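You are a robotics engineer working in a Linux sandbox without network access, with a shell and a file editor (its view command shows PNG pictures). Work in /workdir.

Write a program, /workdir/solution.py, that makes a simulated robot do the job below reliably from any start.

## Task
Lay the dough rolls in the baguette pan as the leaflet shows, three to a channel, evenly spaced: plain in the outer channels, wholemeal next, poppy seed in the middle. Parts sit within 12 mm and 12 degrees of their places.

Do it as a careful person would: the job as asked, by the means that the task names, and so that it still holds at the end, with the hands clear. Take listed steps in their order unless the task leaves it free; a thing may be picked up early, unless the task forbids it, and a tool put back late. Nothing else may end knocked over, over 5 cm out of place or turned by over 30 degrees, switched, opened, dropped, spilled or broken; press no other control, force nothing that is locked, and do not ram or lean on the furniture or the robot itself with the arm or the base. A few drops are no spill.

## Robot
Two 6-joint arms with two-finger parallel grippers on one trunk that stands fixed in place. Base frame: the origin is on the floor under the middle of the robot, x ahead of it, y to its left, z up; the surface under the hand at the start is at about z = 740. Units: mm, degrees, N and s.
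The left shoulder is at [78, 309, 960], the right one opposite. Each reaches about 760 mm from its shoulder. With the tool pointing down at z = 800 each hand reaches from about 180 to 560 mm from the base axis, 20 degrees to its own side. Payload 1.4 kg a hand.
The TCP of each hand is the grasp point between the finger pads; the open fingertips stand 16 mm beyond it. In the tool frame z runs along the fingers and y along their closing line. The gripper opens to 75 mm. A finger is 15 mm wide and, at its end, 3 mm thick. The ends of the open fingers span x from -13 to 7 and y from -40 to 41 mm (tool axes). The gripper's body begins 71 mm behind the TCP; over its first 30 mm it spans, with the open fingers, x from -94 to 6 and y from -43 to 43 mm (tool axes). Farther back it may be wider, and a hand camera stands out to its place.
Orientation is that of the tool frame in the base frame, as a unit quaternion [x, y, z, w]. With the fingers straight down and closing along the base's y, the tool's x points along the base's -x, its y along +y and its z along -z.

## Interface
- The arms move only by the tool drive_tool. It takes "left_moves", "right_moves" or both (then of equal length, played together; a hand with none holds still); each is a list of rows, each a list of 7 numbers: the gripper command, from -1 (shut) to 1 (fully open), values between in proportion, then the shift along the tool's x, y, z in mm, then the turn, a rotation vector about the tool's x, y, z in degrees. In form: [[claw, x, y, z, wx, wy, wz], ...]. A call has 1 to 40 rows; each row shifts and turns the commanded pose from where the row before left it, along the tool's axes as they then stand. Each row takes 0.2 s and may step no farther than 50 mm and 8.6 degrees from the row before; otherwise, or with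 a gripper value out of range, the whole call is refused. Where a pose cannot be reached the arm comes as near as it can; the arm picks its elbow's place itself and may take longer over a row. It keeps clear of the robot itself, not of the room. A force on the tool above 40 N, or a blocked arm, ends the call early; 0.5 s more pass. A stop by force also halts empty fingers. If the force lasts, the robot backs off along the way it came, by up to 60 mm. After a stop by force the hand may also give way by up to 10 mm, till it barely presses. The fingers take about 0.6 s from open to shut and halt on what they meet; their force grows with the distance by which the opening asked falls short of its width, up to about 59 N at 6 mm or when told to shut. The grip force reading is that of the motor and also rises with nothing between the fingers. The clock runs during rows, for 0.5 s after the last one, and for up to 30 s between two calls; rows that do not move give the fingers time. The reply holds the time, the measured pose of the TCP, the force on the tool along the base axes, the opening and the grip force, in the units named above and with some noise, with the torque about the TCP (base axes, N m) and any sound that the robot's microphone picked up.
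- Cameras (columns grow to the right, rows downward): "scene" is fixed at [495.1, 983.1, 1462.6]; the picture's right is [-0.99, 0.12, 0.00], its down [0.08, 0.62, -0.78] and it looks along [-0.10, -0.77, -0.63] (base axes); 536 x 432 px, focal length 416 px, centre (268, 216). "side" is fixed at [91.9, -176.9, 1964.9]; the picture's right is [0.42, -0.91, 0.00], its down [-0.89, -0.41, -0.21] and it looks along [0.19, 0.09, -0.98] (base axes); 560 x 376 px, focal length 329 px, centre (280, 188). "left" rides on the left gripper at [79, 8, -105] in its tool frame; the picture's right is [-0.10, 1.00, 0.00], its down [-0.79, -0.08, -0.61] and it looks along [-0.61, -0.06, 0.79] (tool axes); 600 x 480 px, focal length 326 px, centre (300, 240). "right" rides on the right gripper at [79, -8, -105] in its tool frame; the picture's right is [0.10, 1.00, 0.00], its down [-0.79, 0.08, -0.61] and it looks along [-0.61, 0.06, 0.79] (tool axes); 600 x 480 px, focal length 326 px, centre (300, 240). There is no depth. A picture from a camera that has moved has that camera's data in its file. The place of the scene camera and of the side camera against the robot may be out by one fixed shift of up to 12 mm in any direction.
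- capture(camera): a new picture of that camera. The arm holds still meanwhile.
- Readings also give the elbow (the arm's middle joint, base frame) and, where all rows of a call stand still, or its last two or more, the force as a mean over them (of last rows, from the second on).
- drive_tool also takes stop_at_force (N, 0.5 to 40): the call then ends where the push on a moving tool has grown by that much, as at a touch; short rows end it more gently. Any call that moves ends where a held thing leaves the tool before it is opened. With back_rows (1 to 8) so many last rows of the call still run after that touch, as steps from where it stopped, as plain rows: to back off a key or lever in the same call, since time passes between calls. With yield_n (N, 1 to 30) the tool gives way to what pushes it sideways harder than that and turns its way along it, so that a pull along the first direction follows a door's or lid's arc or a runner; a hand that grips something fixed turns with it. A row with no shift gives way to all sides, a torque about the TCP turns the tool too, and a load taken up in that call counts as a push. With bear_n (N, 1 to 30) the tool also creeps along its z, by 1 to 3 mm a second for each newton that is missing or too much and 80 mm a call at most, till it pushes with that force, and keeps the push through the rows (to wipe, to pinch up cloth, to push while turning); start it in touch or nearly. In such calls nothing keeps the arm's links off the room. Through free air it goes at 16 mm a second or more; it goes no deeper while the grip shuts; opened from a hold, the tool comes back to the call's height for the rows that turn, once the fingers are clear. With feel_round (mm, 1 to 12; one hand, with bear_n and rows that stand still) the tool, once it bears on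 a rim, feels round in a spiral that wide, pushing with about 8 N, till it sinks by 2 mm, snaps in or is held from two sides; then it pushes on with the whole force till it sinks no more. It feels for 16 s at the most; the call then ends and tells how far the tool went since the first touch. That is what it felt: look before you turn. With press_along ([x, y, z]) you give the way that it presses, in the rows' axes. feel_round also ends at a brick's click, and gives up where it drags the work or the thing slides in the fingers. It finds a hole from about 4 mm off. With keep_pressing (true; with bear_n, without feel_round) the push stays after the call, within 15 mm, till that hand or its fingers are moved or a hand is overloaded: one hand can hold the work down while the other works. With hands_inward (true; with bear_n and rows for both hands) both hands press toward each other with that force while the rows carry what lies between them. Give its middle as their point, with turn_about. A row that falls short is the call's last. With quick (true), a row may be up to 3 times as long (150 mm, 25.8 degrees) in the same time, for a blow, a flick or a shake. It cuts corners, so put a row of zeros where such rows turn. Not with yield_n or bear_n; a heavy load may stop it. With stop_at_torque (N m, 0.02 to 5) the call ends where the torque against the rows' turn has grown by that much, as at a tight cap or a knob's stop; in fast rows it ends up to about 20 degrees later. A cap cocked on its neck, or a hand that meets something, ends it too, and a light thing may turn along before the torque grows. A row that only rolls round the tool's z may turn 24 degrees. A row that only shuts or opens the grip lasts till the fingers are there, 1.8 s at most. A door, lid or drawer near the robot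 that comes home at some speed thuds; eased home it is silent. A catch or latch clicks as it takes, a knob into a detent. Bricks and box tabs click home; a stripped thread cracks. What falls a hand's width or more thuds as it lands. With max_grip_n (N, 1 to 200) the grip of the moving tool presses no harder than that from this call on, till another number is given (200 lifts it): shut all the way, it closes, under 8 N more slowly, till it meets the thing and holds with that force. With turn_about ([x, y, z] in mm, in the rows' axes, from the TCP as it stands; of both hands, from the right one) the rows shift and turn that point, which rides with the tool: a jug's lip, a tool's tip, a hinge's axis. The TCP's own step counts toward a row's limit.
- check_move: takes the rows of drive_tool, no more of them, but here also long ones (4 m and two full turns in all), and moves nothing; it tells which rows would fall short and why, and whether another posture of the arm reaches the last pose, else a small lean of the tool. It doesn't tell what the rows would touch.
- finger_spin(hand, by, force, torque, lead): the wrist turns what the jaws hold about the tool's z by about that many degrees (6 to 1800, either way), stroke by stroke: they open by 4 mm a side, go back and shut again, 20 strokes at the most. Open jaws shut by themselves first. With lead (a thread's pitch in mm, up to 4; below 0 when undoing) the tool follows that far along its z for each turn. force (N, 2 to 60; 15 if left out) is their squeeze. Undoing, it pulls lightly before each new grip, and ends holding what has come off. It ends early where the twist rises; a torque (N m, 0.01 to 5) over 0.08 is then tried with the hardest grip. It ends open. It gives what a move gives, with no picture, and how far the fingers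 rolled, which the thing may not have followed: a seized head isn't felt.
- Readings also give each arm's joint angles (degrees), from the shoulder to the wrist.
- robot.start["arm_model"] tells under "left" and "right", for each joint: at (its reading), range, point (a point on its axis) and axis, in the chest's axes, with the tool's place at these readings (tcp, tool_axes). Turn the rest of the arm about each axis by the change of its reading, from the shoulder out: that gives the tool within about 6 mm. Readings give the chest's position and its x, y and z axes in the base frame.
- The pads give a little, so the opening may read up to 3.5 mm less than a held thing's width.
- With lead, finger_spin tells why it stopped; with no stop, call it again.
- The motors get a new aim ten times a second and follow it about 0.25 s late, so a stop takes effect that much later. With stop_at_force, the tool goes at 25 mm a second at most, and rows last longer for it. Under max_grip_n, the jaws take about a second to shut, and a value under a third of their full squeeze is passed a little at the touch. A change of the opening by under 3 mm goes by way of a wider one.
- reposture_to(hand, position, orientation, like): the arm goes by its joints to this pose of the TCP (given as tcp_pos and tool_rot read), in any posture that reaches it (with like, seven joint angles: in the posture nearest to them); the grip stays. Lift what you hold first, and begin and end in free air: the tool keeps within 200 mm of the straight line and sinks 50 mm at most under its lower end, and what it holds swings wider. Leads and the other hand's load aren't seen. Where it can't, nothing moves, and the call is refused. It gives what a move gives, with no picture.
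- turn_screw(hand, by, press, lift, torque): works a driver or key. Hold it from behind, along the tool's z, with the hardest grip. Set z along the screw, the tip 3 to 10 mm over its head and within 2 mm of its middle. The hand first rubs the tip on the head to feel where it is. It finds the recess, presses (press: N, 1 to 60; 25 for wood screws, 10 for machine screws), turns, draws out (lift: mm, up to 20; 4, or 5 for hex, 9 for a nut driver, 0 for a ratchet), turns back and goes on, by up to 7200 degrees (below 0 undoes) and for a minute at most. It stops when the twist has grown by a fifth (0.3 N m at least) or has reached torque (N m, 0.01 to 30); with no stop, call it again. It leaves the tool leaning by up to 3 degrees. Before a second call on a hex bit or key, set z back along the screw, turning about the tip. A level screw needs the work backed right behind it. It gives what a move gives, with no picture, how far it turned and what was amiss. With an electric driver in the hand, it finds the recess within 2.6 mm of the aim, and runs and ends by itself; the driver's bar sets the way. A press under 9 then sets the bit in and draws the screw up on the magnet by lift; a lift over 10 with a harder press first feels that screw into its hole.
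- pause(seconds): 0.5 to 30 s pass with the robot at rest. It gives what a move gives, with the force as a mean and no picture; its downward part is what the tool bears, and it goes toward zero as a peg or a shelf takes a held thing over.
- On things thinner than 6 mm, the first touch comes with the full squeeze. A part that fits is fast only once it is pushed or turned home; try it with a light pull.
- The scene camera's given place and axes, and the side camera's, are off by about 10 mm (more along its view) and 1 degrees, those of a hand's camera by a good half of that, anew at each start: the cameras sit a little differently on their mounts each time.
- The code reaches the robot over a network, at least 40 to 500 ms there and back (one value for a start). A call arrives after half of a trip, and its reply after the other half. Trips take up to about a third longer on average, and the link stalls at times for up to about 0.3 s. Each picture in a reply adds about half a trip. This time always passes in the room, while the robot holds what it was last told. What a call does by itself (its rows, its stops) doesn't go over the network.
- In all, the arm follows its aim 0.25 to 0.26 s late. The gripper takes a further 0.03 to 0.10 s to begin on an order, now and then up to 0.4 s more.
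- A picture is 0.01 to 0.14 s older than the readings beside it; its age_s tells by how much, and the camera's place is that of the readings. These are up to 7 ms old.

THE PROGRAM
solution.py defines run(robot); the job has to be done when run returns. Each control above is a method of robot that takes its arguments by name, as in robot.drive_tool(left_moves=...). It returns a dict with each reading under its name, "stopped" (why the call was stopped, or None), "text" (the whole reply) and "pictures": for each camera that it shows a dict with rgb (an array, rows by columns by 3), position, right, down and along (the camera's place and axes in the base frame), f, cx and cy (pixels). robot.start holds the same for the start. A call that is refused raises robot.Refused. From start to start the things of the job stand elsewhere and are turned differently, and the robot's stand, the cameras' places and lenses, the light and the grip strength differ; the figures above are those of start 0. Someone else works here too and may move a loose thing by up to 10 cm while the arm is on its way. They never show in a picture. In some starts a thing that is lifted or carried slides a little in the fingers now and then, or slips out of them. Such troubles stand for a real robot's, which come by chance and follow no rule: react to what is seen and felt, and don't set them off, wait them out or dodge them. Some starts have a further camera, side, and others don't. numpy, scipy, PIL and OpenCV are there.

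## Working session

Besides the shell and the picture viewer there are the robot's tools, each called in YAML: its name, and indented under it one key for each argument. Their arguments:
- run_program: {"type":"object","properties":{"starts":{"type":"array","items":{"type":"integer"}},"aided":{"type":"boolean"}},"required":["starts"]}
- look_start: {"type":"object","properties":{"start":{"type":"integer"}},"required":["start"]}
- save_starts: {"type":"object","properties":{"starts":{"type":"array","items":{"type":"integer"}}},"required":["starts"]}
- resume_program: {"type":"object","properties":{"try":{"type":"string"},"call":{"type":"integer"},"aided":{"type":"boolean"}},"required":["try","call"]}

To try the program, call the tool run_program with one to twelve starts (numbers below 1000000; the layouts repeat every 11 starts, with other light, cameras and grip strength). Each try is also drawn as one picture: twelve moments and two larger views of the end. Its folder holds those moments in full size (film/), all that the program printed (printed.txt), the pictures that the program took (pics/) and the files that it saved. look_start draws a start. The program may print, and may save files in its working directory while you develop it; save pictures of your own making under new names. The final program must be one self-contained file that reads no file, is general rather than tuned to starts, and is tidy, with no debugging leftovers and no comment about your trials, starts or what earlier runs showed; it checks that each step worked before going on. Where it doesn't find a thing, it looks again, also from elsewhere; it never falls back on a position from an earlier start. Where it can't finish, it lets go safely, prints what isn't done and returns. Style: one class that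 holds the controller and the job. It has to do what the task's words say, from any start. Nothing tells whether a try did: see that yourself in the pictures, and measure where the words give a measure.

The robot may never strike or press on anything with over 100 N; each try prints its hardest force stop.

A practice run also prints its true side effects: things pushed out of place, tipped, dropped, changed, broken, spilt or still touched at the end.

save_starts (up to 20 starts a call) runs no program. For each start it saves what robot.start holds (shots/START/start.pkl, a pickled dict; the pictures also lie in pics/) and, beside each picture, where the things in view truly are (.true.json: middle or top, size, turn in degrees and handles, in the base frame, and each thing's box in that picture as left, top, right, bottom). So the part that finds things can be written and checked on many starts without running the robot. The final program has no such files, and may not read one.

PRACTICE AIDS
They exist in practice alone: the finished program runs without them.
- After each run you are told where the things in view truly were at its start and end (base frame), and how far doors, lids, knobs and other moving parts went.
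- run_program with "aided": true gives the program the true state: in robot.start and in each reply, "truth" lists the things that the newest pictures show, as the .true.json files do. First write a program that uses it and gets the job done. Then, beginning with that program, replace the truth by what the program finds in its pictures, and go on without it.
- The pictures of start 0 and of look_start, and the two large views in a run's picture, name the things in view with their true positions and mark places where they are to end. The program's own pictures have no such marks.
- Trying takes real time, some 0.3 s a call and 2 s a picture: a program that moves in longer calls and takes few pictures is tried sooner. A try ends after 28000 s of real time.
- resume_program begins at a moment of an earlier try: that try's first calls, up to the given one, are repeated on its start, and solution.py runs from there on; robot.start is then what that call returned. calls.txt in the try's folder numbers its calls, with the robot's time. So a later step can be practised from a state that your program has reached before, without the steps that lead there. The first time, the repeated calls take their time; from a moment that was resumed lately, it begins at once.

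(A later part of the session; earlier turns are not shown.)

View /workdir/v/scene.png

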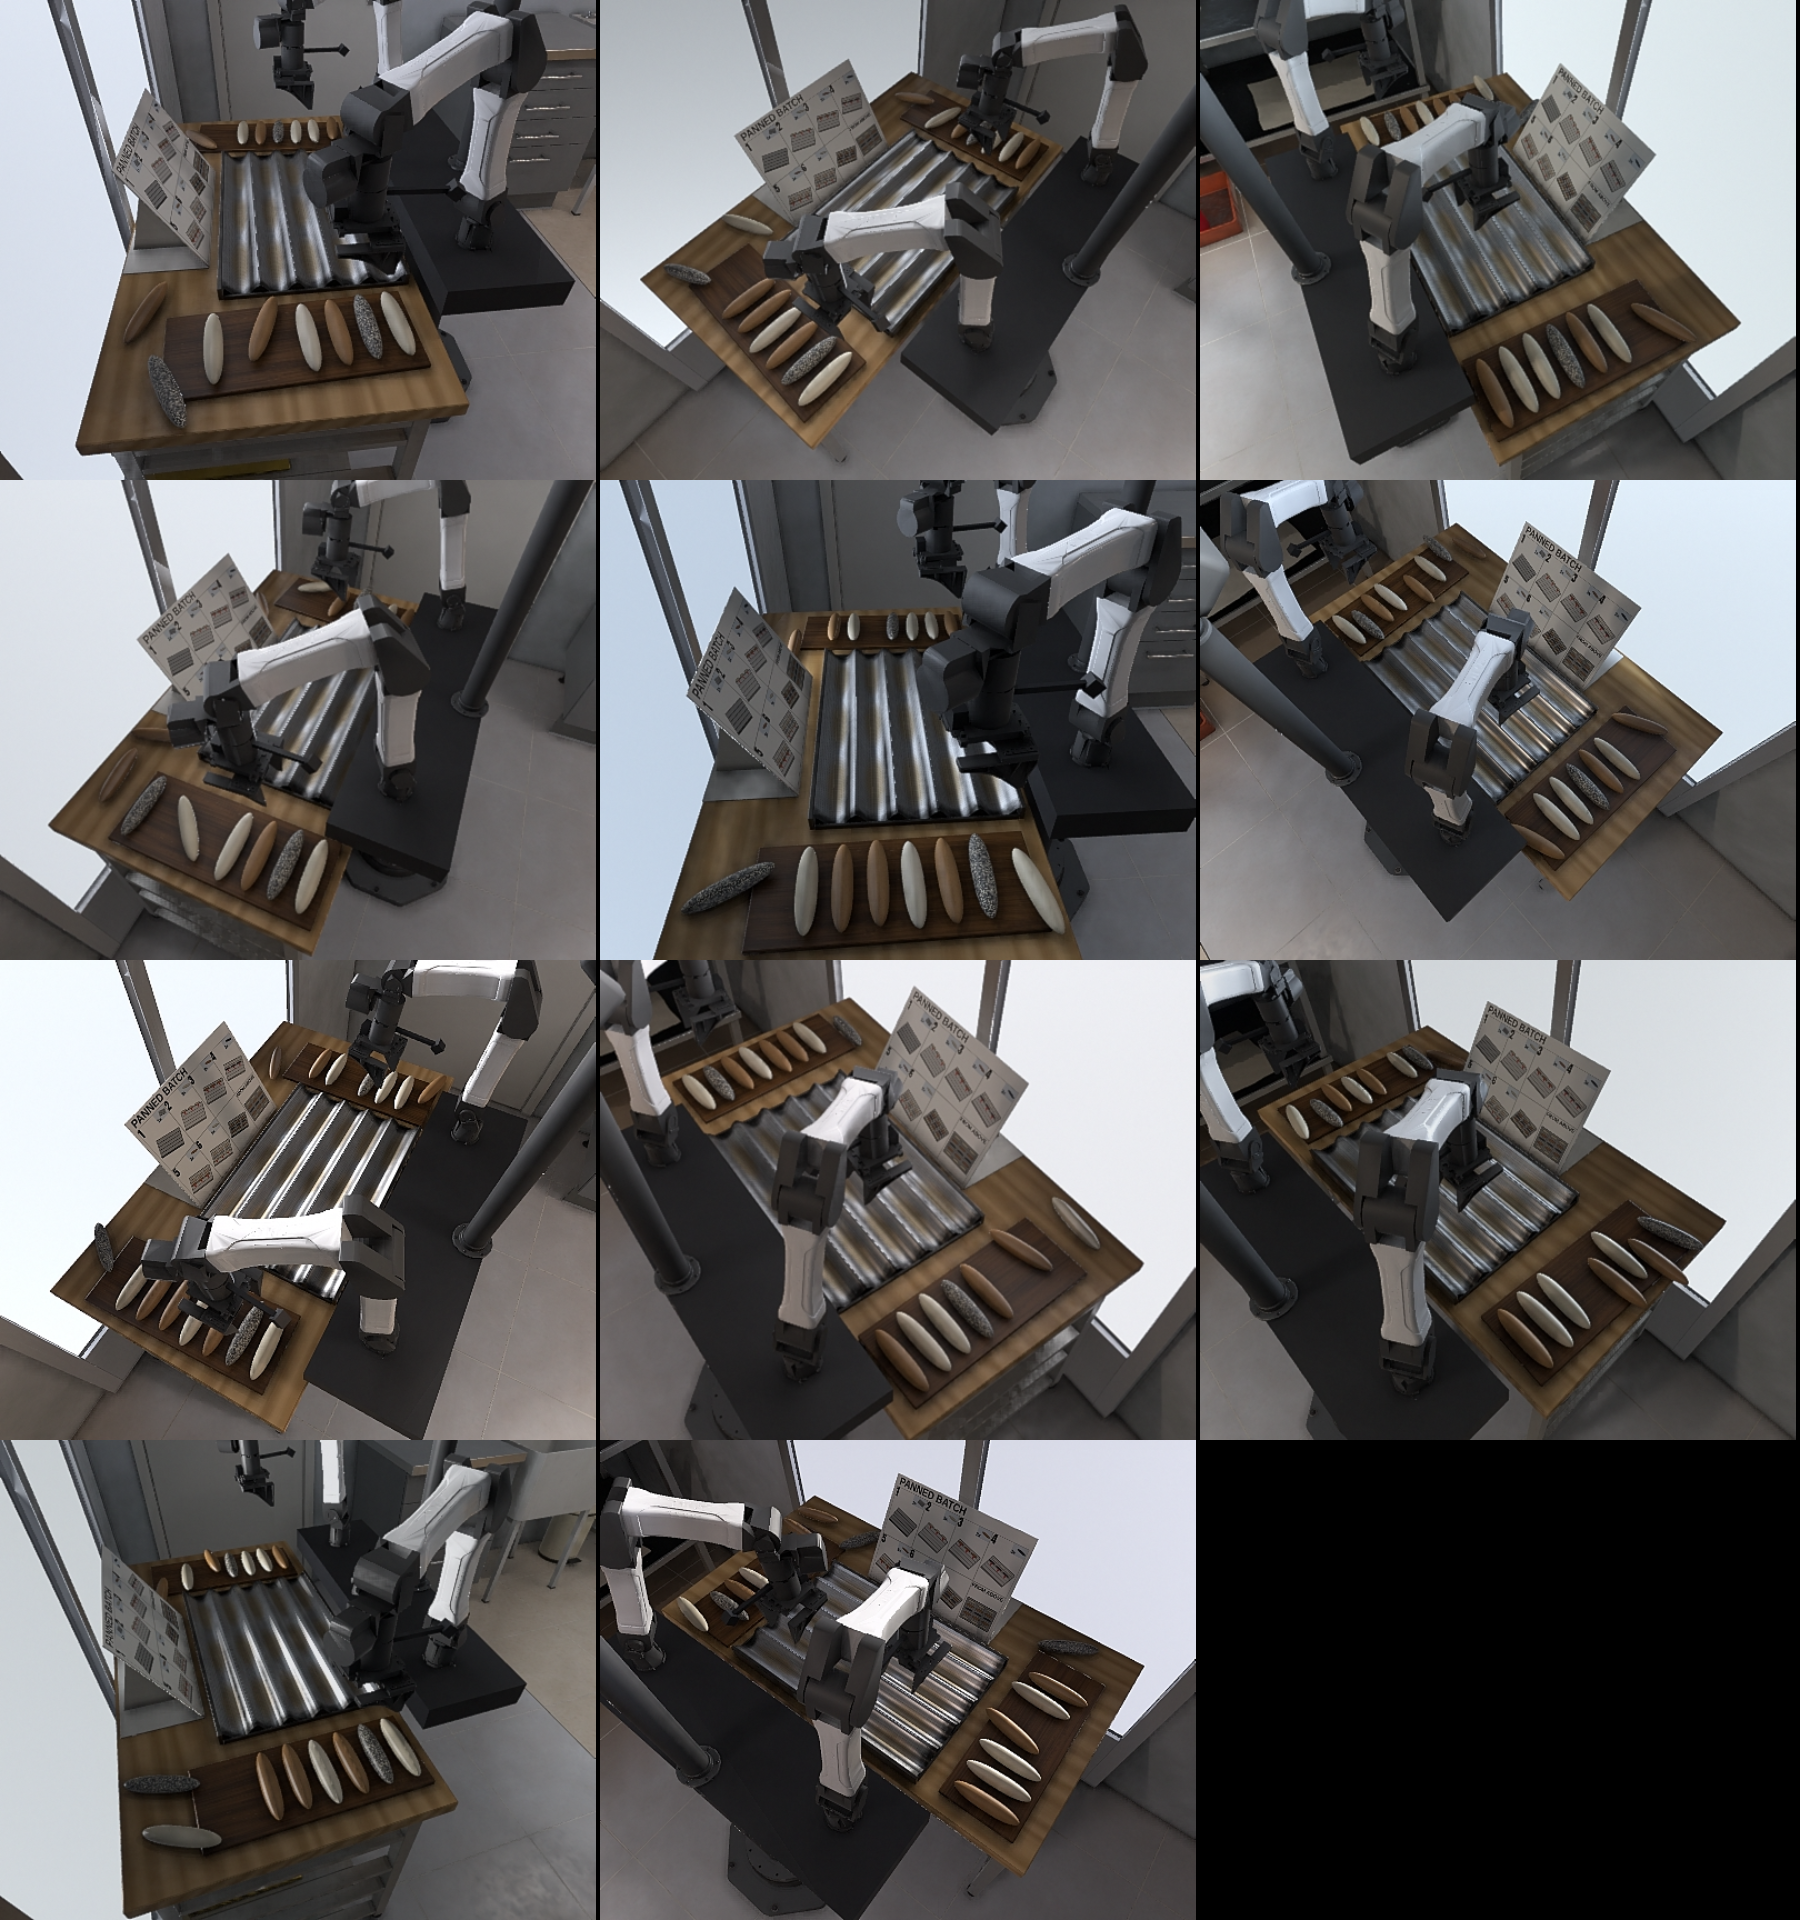

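View /workdir/v/side.png

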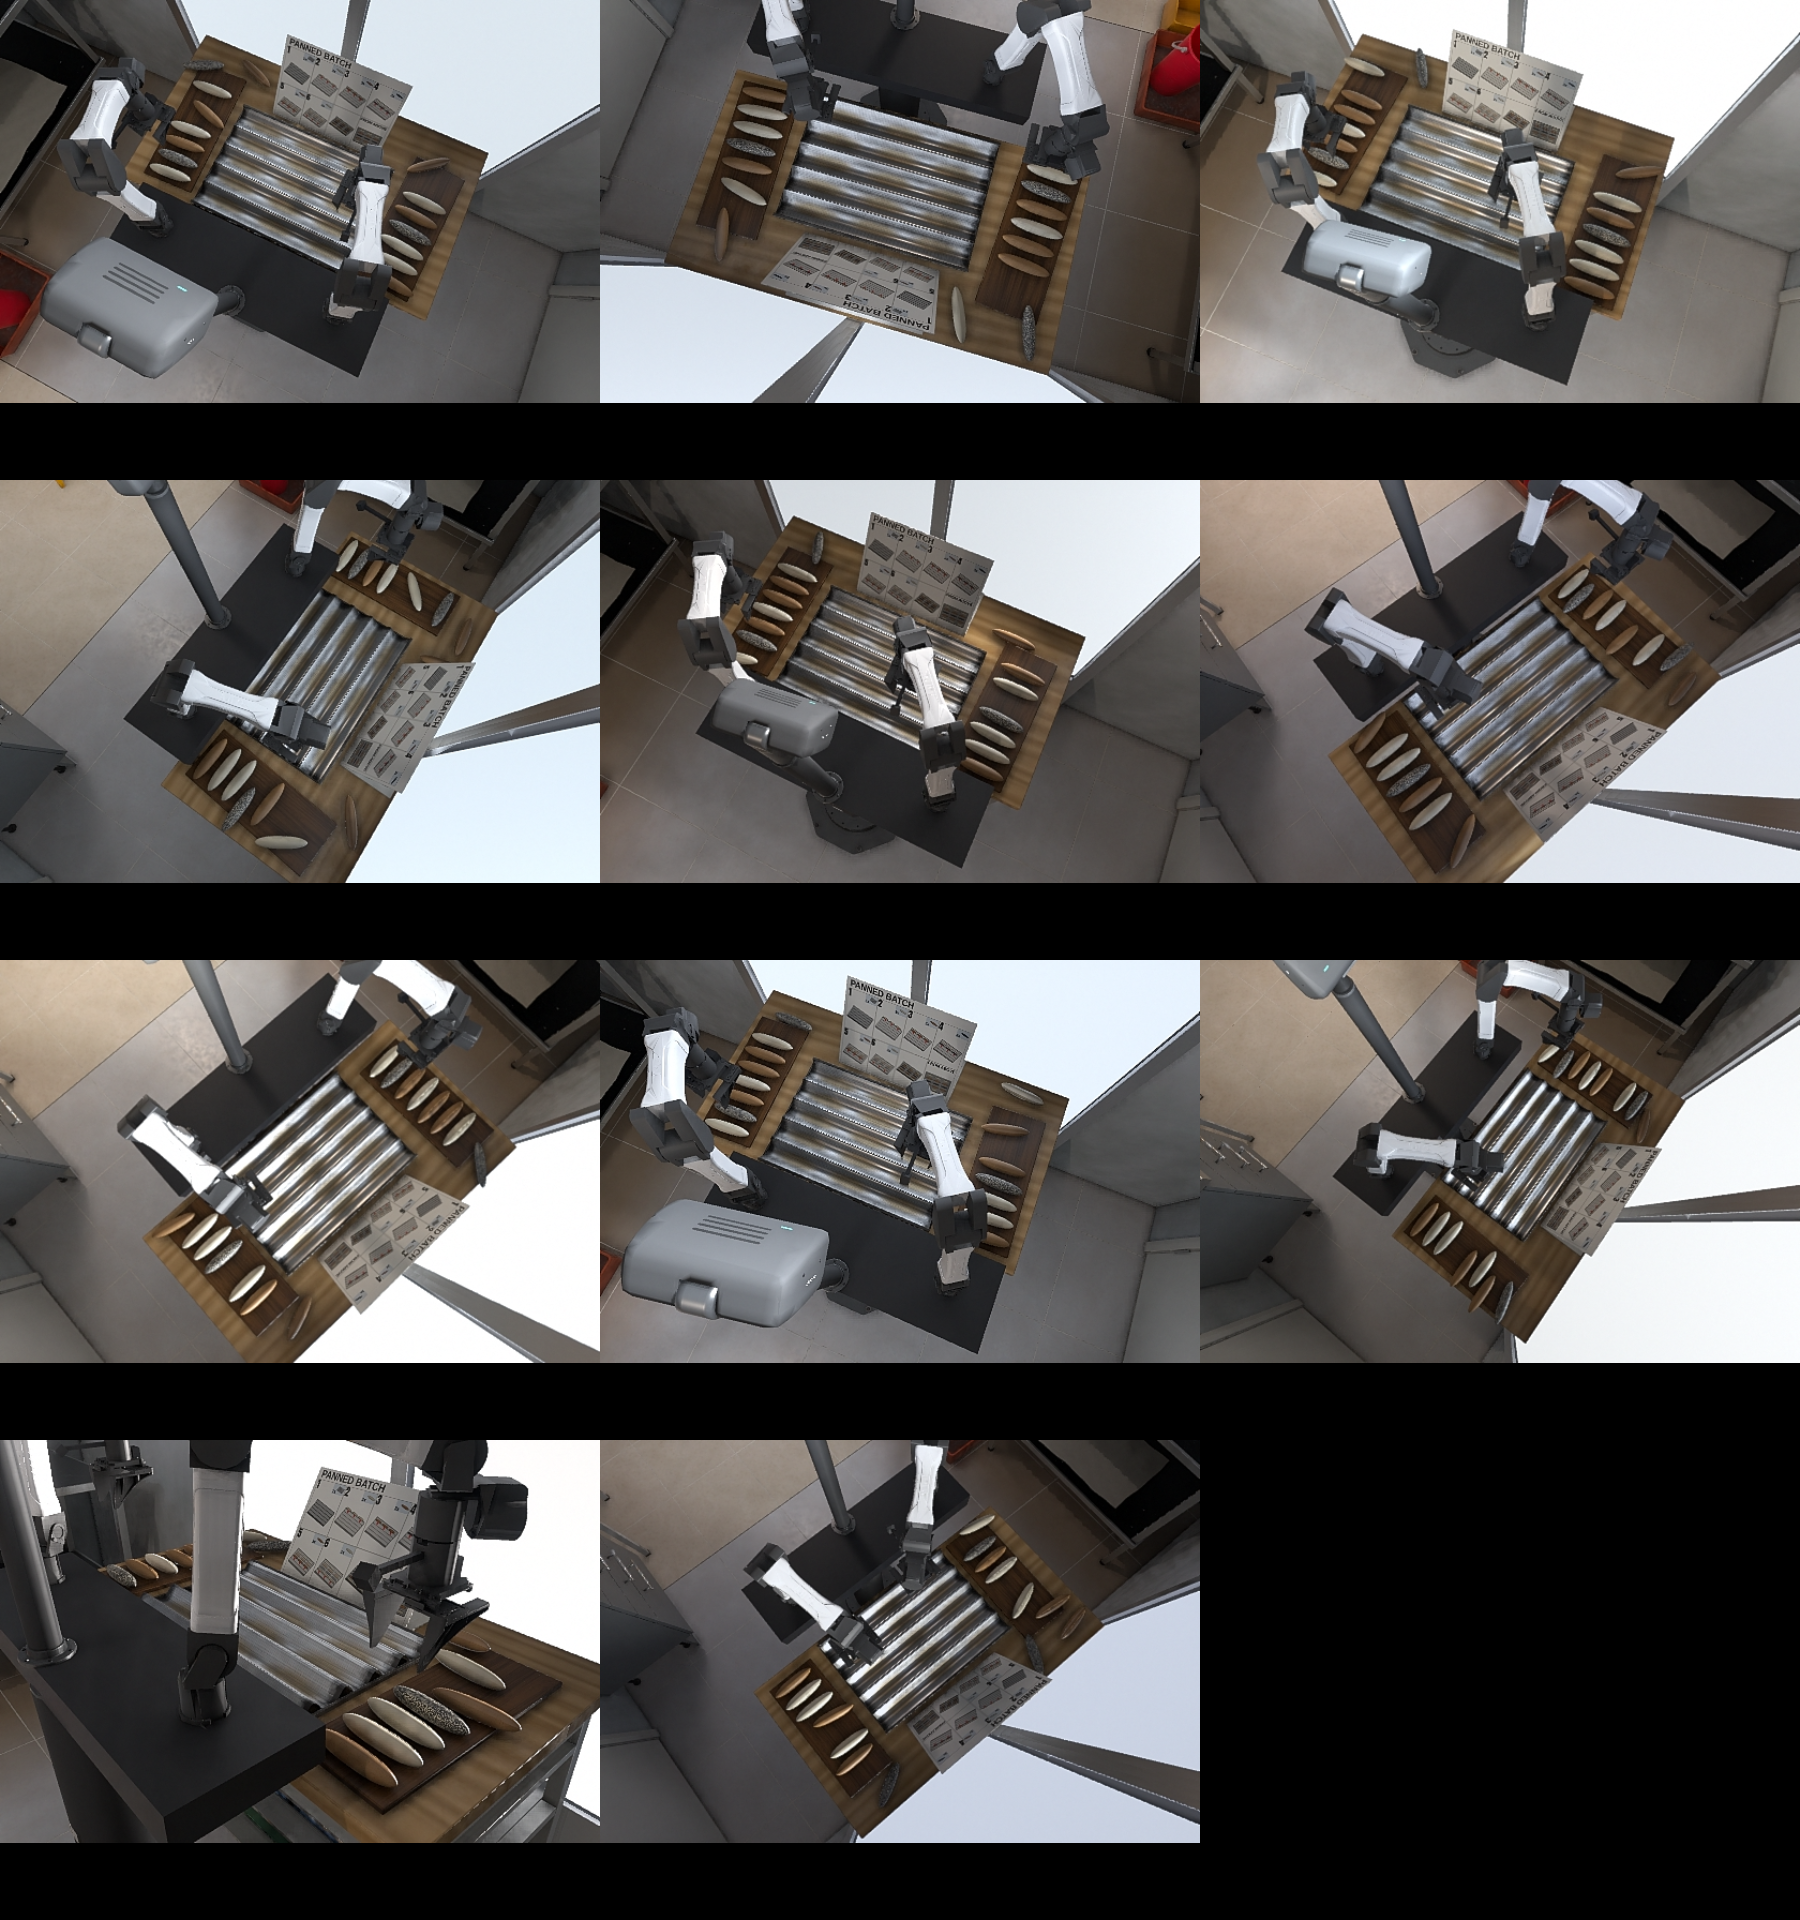

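View /workdir/v/right.png

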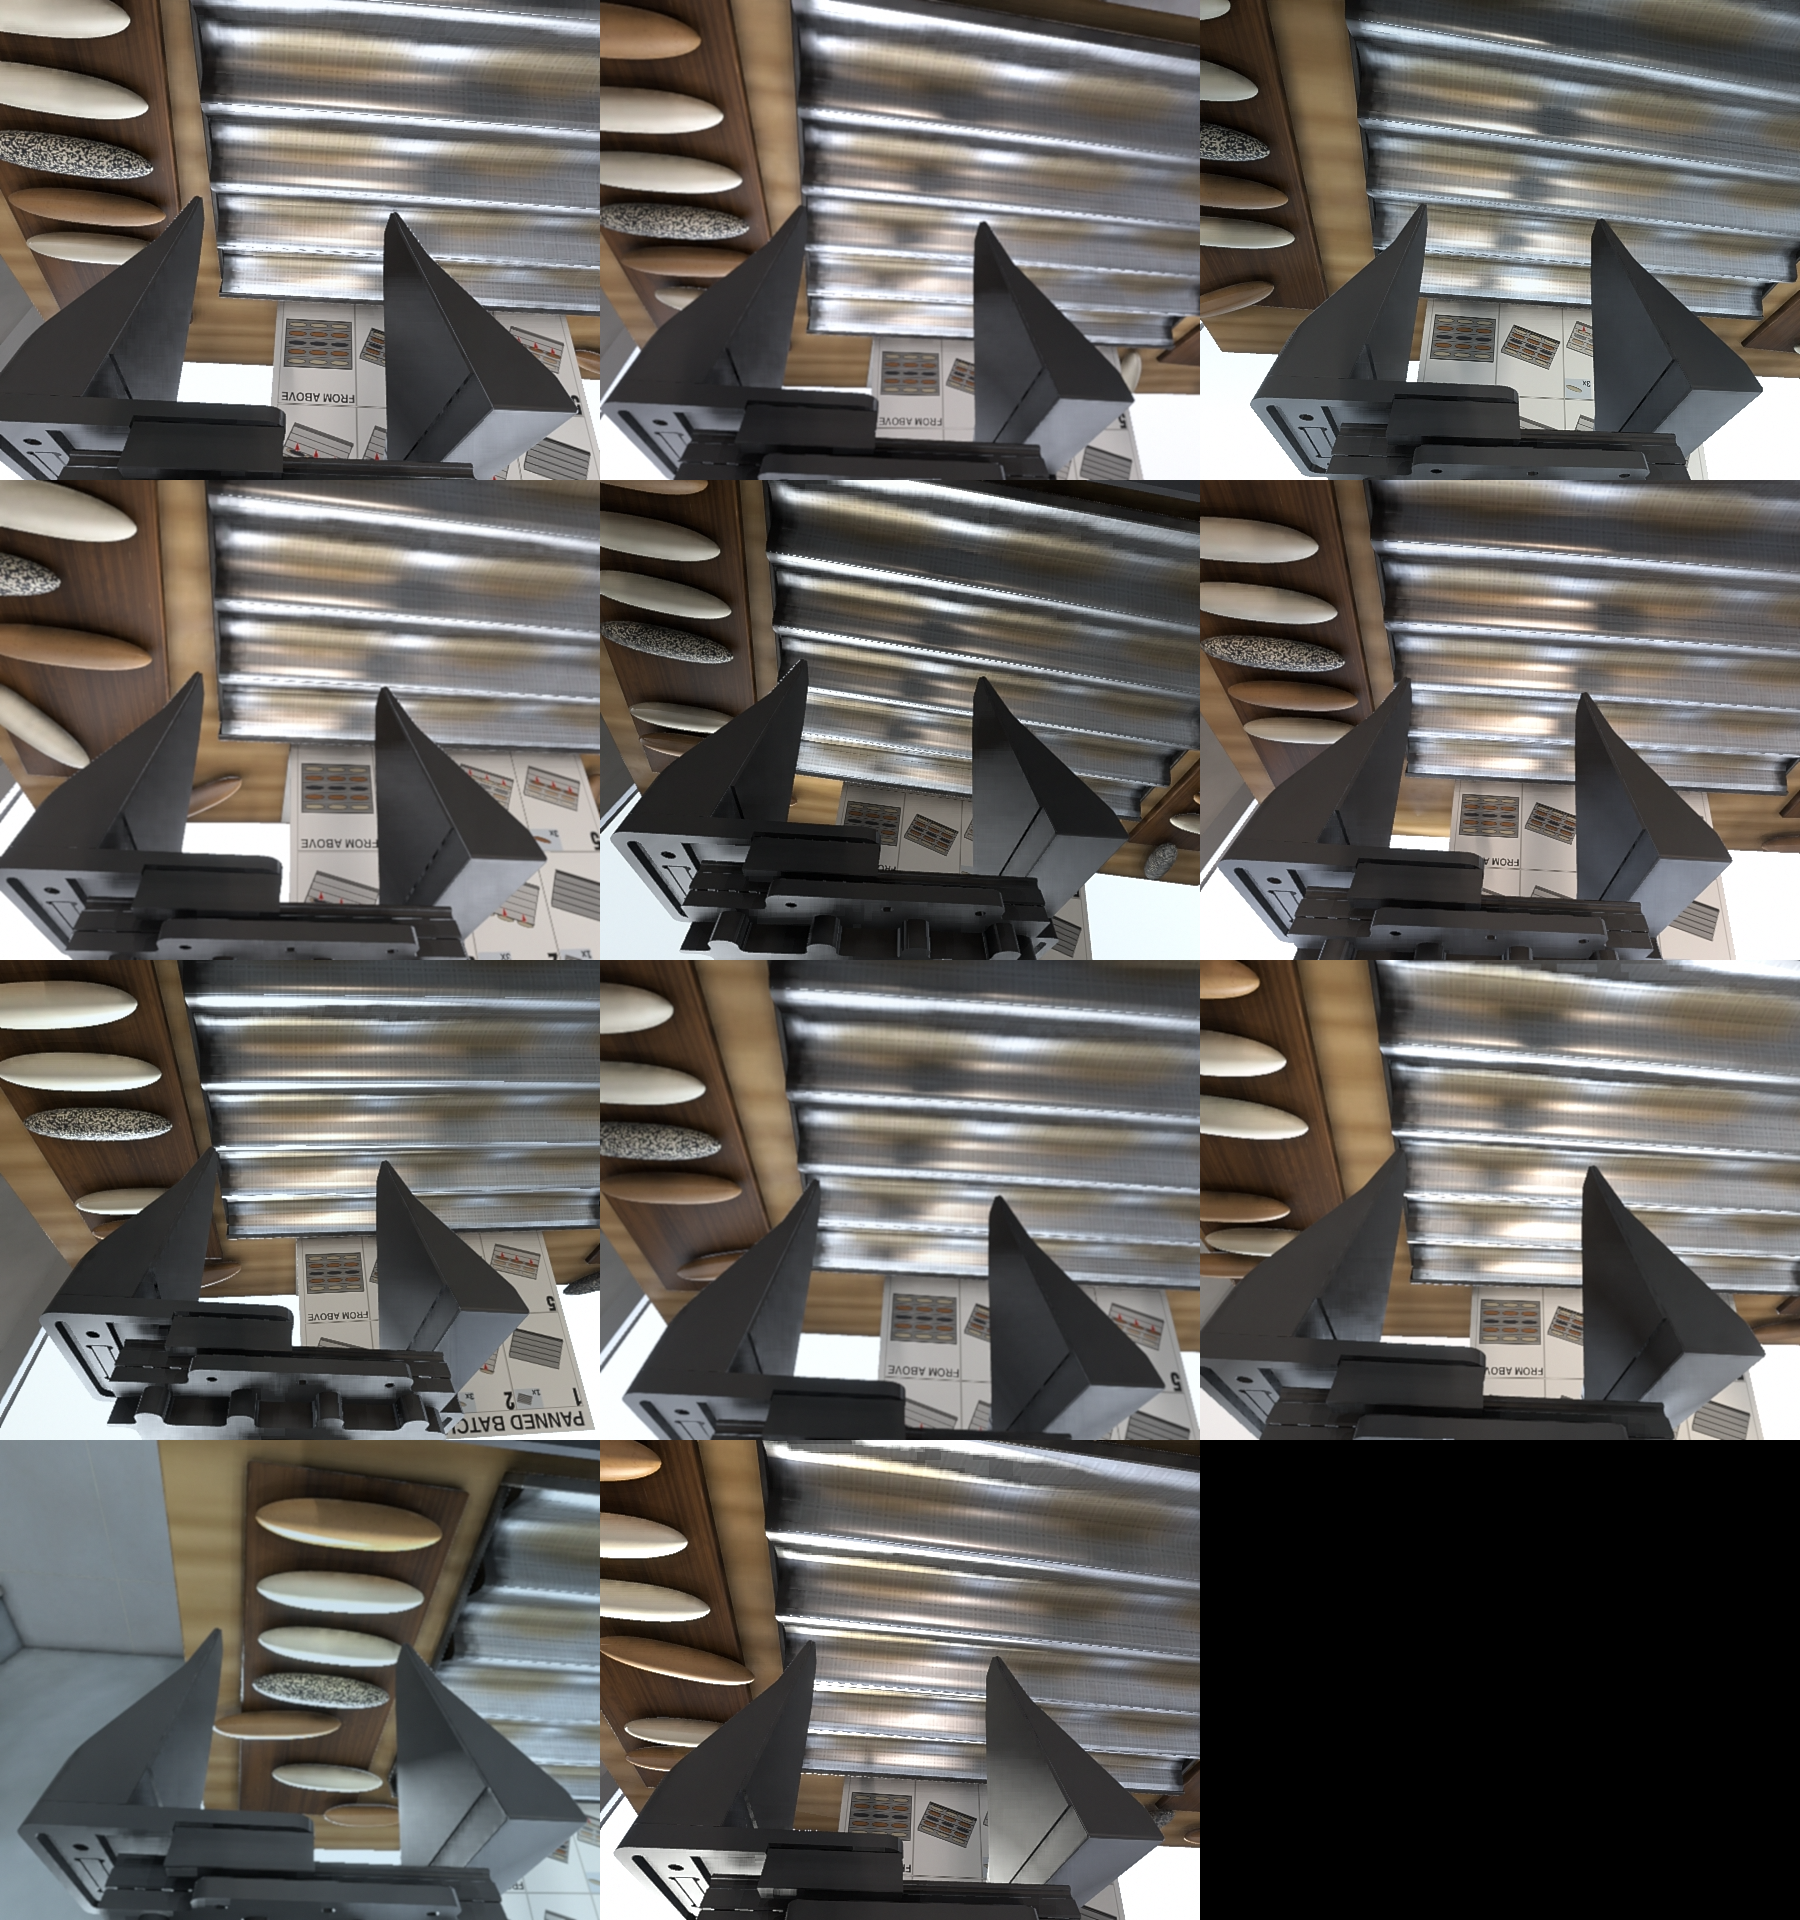

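View /workdir/v/left.png

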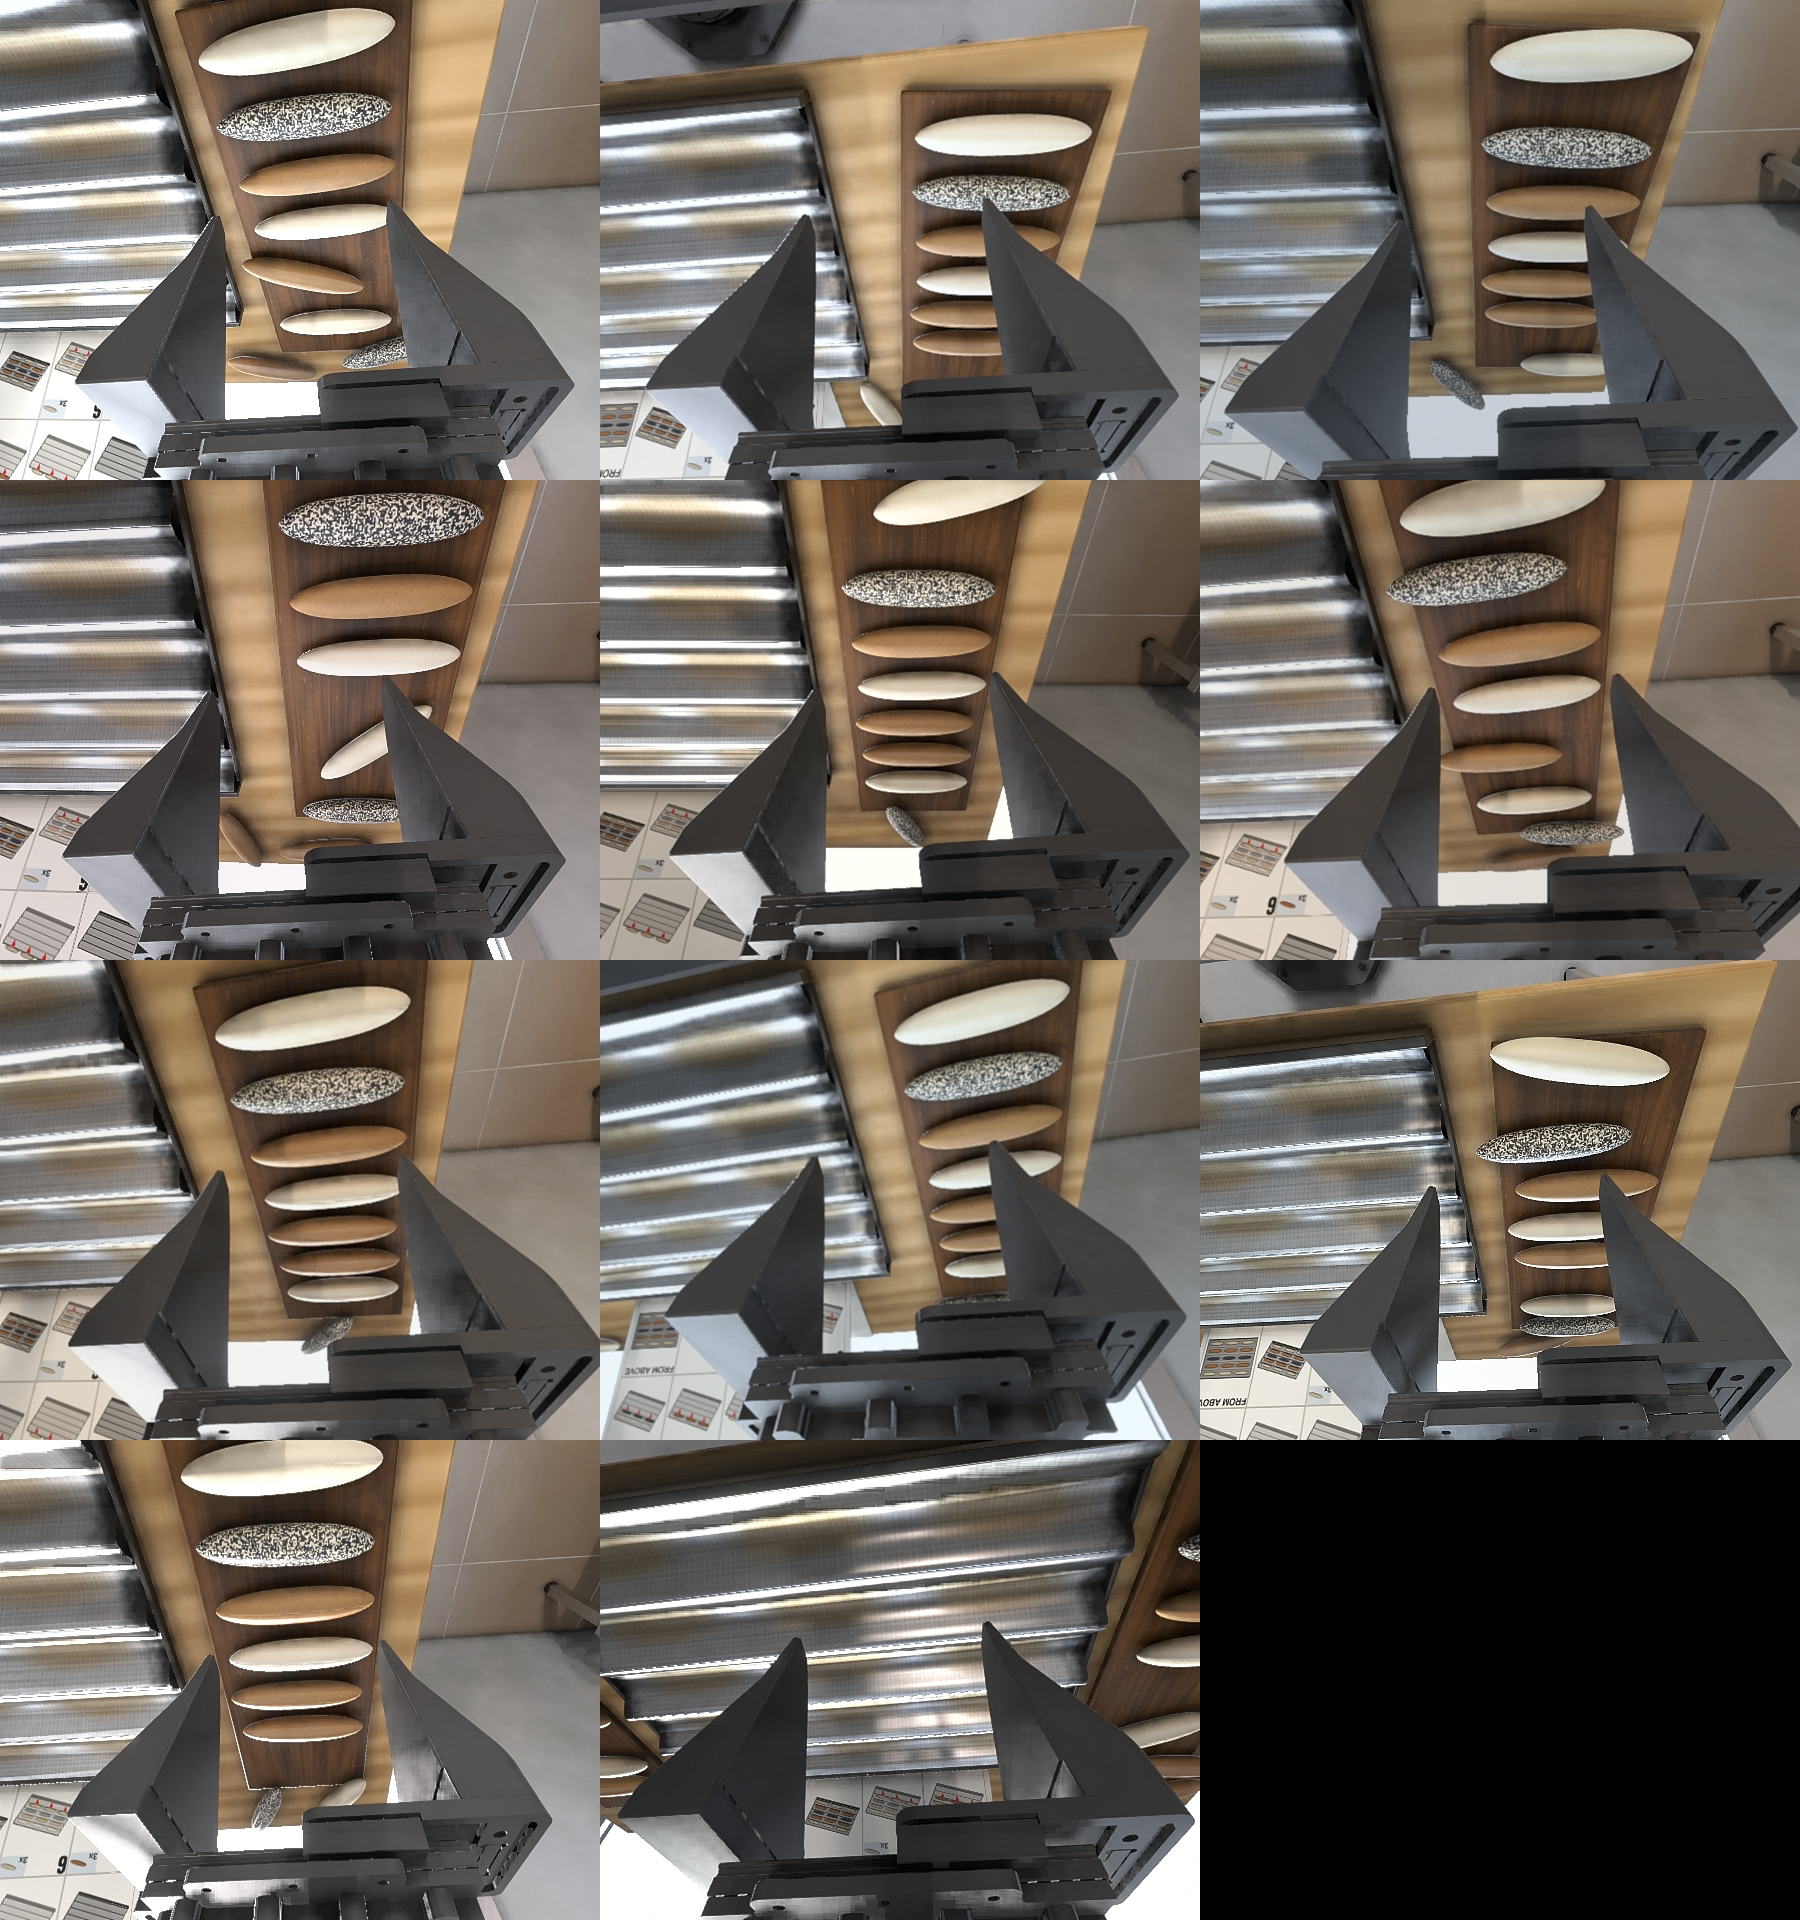

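```bash
cd /workdir; cat > solution.py <<'EOF'
import numpy as np, time, pickle
from scipy.spatial.transform import Rotation as Rot
def rows(p0,R0,p1,R1,claw=1,step=40,astep=8):
    rv=Rot.from_matrix(R0.T@R1).as_rotvec()
    n=int(max(1,np.ceil(np.linalg.norm(p1-p0)/step),np.ceil(np.degrees(np.linalg.norm(rv))/astep)))
    out=[];R=R0
    for i in range(n):
        out.append([claw,*(R.T@((p1-p0)/n)),*np.degrees(rv/n)])
        R=R@Rot.from_rotvec(rv/n).as_matrix()
    return [[float(v) for v in r] for r in out]
def run(robot):
    s=robot.start
    print([k for k in s]); print(dir(robot))
    p=np.array(s['right_tcp_pos']);R=Rot.from_quat(s['right_tool_rot']).as_matrix()
    D=np.diag([-1.,1,-1])
    t=time.time()
    r=robot.drive_tool(right_moves=[[1,0,0,0,0,0,0]]); print(r['text'],list(r['pictures']),[k for k in r],time.time()-t)
    for tgt,pitch in [((480,-20,1050),50),((560,-90,1000),50),((590,-130,930),45),((570,80,1000),50)]:
        p1=np.array(tgt,float);R1=Rot.from_euler('y',-pitch,degrees=True).as_matrix()@D
        rw=rows(p,R,p1,R1)
        c=robot.check_move(right_moves=rw);print(c)
        t=time.time()
        r=robot.drive_tool(right_moves=rw); print(p1,r['text'],list(r['pictures']),time.time()-t)
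        t=time.time()
        r=robot.capture(camera='right');print(r['right_tcp_pos'],r['time'],list(r['pictures']),time.time()-t)
        p,R=p1,R1
    print(r['text'])
    print(r.get('truth'))
EOF
```

```text
(no output)
```

run_program:
  starts: [0]
  aided: true

```text
start 0: the program crashed; ended at 4 s after 4 calls; force stops 0; side effects: none; picture: runs/002_start0/film.png
truly, at the start (base frame, mm): five channel baguette pan middle [380.0, -5.0, 757.0], turned -90.0 degrees; plain dough roll middle [238.0, 413.0, 767.0], turned -86.0 degrees; poppy seed dough roll middle [296.0, 414.0, 767.0], turned -88.0 degrees; wholemeal dough roll middle [354.0, 422.0, 767.0], turned -86.0 degrees; plain dough roll middle [413.0, 427.0, 767.0], turned -86.0 degrees; wholemeal dough roll middle [727.0, 319.0, 756.0], turned 67.0 degrees; wholemeal dough roll middle [494.0, 397.0, 767.0], turned 72.0 degrees; plain dough roll middle [588.0, 433.0, 767.0], turned -88.0 degrees; poppy seed dough roll middle [664.0, 514.0, 767.0], turned -65.0 degrees; wholemeal dough roll middle [220.0, -440.0, 767.0], turned 84.0 degrees; plain dough roll middle [284.0, -427.0, 767.0], turned -92.0 degrees; plain dough roll middle [343.0, -427.0, 767.0], turned -95.0 degrees; poppy seed dough roll middle [401.0, -435.0, 767.0], turned -96.0 degrees; wholemeal dough roll middle [460.0, -433.0, 767.0], turned -94.0 degrees; plain dough roll middle [518.0, -442.0, 767.0], turned -92.0 degrees; wholemeal dough roll middle [654.0, -407.0, 767.0], turned -51.0 degrees
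truly, at the end (base frame, mm): five channel baguette pan middle [380.0, -5.0, 757.0], turned -90.0 degrees; plain dough roll middle [238.0, 413.0, 767.0], turned -86.0 degrees; poppy seed dough roll middle [296.0, 414.0, 767.0], turned -88.0 degrees; wholemeal dough roll middle [354.0, 422.0, 767.0], turned -86.0 degrees; plain dough roll middle [413.0, 427.0, 767.0], turned -86.0 degrees; wholemeal dough roll middle [727.0, 319.0, 756.0], turned 67.0 degrees; wholemeal dough roll middle [494.0, 397.0, 767.0], turned 72.0 degrees; plain dough roll middle [588.0, 433.0, 767.0], turned -88.0 degrees; poppy seed dough roll middle [664.0, 514.0, 767.0], turned -65.0 degrees; wholemeal dough roll middle [220.0, -440.0, 767.0], turned 84.0 degrees; plain dough roll middle [284.0, -427.0, 767.0], turned -92.0 degrees; plain dough roll middle [343.0, -427.0, 767.0], turned -95.0 degrees; poppy seed dough roll middle [401.0, -435.0, 767.0], turned -96.0 degrees; wholemeal dough roll middle [460.0, -433.0, 767.0], turned -94.0 degrees; plain dough roll middle [518.0, -442.0, 767.0], turned -92.0 degrees; wholemeal dough roll middle [654.0, -407.0, 767.0], turned -51.0 degrees
me': 'poppy seed dough roll', 'centre': [664.0, 514.0, 767.0], 'size': [160.0, 34.0, 30.0], 'yaw': -65.0, 'tilt': 1, 'foot_top_z': [752.0, 782.0]}, {'name': 'wholemeal dough roll', 'centre': [220.0, -440.0, 767.0], 'size': [160.0, 34.0, 30.0], 'yaw': 84.0, 'tilt': 1, 'foot_top_z': [752.0, 782.0]}, {'name': 'plain dough roll', 'centre': [284.0, -427.0, 767.0], 'size': [160.0, 34.0, 30.0], 'yaw': -92.0, 'tilt': 1, 'foot_top_z': [752.0, 782.0]}, {'name': 'plain dough roll', 'centre': [343.0, -427.0, 767.0], 'size': [160.0, 34.0, 30.0], 'yaw': -95.0, 'tilt': 1, 'foot_top_z': [752.0, 782.0]}, {'name': 'poppy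 seed dough roll', 'centre': [401.0, -435.0, 767.0], 'size': [160.0, 34.0, 30.0], 'yaw': -96.0, 'tilt': 1, 'foot_top_z': [752.0, 782.0]}, {'name': 'wholemeal dough roll', 'centre': [460.0, -433.0, 767.0], 'size': [160.0, 34.0, 30.0], 'yaw': -94.0, 'tilt': 1, 'foot_top_z': [752.0, 782.0]}, {'name': 'plain dough roll', 'centre': [518.0, -442.0, 767.0], 'size': [160.0, 34.0, 30.0], 'yaw': -92.0, 'tilt': 1, 'foot_top_z': [752.0, 782.0]}, {'name': 'wholemeal dough roll', 'centre': [654.0, -407.0, 767.0], 'size': [160.0, 34.0, 30.0], 'yaw': -51.0, 'tilt': 1, 'foot_top_z': [752.0, 782.0]}], 'pictures': {}}
[ 480.  -20. 1050.] time: 3.2
left_tcp_pos: [284.1, 428.9, 961.4]
left_tool_rot: [-0.006, 1.0, 0.002, -0.014]
left_force: [-0.3, 0.3, -0.8]
left_torque: [-0.02, 0.02, -0.04]
left_finger_gap: 75.0
left_gripper_force: 0.0
left_joint angles: [-25.3, 7.1, 0.0, 101.6, 72.7, 90.8, -24.5]
left_elbow: [107.1, 324.1, 1223.6]
right_tcp_pos: [466.9, -24.9, 1045.1]
right_tool_rot: [-0.012, 0.916, 0.004, 0.401]
right_force: [-4.3, -4.4, -2.7]
right_torque: [-0.05, 0.06, 0.04]
right_finger_gap: 75.2
right_gripper_force: 0.0
right_joint angles: [40.9, 22.4, 0.0, 71.4, 46.3, 117.9, 29.2]
right_elbow: [152.0, -220.4, 1201.7]
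right joints allow a turn about the tool's z of: [90.0, -150.0]
chest position: [-0.0, 0.1, 960.1]
chest axes: [[1.0, 0.0, 0.0], [0.0, 1.0, 0.0], [0.0, 0.0, 1.0]] [] 1.499509334564209
Traceback (most recent call last):
  File "solution.py", line 25, in run
    r=robot.capture(camera='right');print(r['right_tcp_pos'],r['time'],list(r['pictures']),time.time()-t)
                                          ~^^^^^^^^^^^^^^^^^
KeyError: 'right_tcp_pos'
```

```bash
cd /workdir; ls runs/002_start0 runs/002_start0/*/; cut -c1-700 runs/002_start0/printed.txt | head -34; cat runs/002_start0/calls.txt | cut -c1-300; sed -i "s/print(r\['right_tcp_pos'\],r\['time'\],list(r\['pictures'\]),time.time()-t)/print(list(r),time.time()-t)/; s/;print(c)/;print(c['text'][:600])/; s/print(p1,r\['text'\],list/print(p1,r['right_tcp_pos'],r['right_tool_rot'],r['time'],list/; s/    print(r.get('truth'))//" solution.py
```

```text
runs/002_start0:
calls.txt
film
film.png
pics
printed.txt
solution.py

runs/002_start0/film/:
00_0s.png
01_0s.png
02_0s.png
03_0s.png
04_0s.png
05_0s.png
06_4s.png
07_4s.png
08_4s.png
09_4s.png
10_4s.png
11_4s.png

runs/002_start0/pics/:
000_left.json
000_left.png
000_right.json
000_right.png
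000_scene.json
000_scene.png
000_side.json
000_side.png
004_right.json
004_right.png
['stopped', 'text', 'time', 'left_tcp_pos', 'left_tool_rot', 'left_force', 'left_torque', 'left_finger_gap', 'left_gripper_force', 'left_joint angles', 'left_elbow', 'right_tcp_pos', 'right_tool_rot', 'right_force', 'right_torque', 'right_finger_gap', 'right_gripper_force', 'right_joint angles', 'right_elbow', 'chest position', 'chest axes', 'truth', 'pictures', 'arm_model']
['Refused', '__class__', '__delattr__', '__dict__', '__dir__', '__doc__', '__eq__', '__firstlineno__', '__format__', '__ge__', '__getattr__', '__getattribute__', '__getstate__', '__gt__', '__hash__', '__init__', '__init_subclass__', '__le__', '__lt__', '__module__', '__ne__', '__new__', '__reduce__', '__reduce_ex__', '__repr__', '__setattr__', '__sizeof__', '__static_attributes__', '__str__', '__subclasshook__', '__weakref__', '_answer', '_n', 'start']
time: 0.9
left_tcp_pos: [284.2, 428.9, 961.4]
left_tool_rot: [-0.006, 1.0, 0.002, -0.014]
left_force: [0.0, 0.7, -0.2]
left_mean force: [0.1, -0.21, -0.23]
left_torque: [-0.01, 0.03, 0.0]
left_finger_gap: 75.0
left_gripper_force: 0.1
left_joint angles: [-25.3, 7.1, 0.0, 101.6, 72.7, 90.8, -24.5]
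left_elbow: [107.1, 324.1, 1223.6]
right_tcp_pos: [330.4, -215.8, 963.2]
right_tool_rot: [-0.004, 1.0, 0.007, 0.001]
right_force: [0.1, -0.1, -0.6]
right_mean force: [-0.03, -0.09, 0.41]
right_torque: [-0.01, 0.04, -0.03]
right_finger_gap: 75.2
right_gripper_force: 0.1
right_joint angles: [14.7, 11.4, 0.0, 95.8, 72.4, 89.3, 14.3]
right_elbow: [130.1, -278.7, 1219.0]
right joints allow a turn about the tool's z of: [100.0, -140.0]
chest position: [-0.0, -0.0, 960.1]
chest axes: [[1.0, 0.0, 0.0], [0.0, 1.0, 0.0], [0.0, 0.0, 1.0]] [] ['stopped', 'text', 'time', 'left_tcp_pos', 'left_tool_rot', 'left_force', 'left_mean force', 'left_torque', 'left_finger_gap', 'left_gripper_force', 'left_joint angles', 'left_elbow', 'right_tcp_pos', 'right_tool_rot', 'right_force', 'right_mean force', 'right_torque', 'right_finger_gap', 'right_gripper_force', 'right_joint angles', 'right_elbow', "right joints allow a turn about the tool's z of", 'chest position', 'chest axes', 'truth', 'pictures'] 0.5492985248565674
{'stopped': None, 'text': 'every row is in reach', 'every row is in reach': '', 'truth': [{'name': 'five channel baguette pan', 'centre': [380.0, -5.0, 757.0], 'size': [602.0, 410.0, 34.0], 'yaw': -90.0, 'tilt': 0, 'foot_top_z': [740.0, 774.0]}, {'name': 'plain dough roll', 'centre': [238.0, 413.0, 767.0], 'size': [160.0, 34.0, 30.0], 'yaw': -86.0, 'tilt': 1, 'foot_top_z': [752.0, 782.0]}, {'name': 'poppy seed dough roll', 'centre': [296.0, 414.0, 767.0], 'size': [160.0, 34.0, 30.0], 'yaw': -88.0, 'tilt': 1, 'foot_top_z': [752.0, 782.0]}, {'name': 'wholemeal dough roll', 'centre': [354.0, 422.0, 767.0], 'size': [160.0, 34.0, 30.0], 'yaw': -86.0, 'tilt': 1, 'foot_top_z': [752.0, 782.0]}, {'na
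[ 480.  -20. 1050.] time: 3.2
left_tcp_pos: [284.1, 428.9, 961.4]
left_tool_rot: [-0.006, 1.0, 0.002, -0.014]
left_force: [-0.3, 0.3, -0.8]
left_torque: [-0.02, 0.02, -0.04]
left_finger_gap: 75.0
left_gripper_force: 0.0
left_joint angles: [-25.3, 7.1, 0.0, 101.6, 72.7, 90.8, -24.5]
left_elbow: [107.1, 324.1, 1223.6]
1 0.9 s drive_tool
2 1.1 s check_move
3 3.2 s drive_tool
4 3.5 s capture
```

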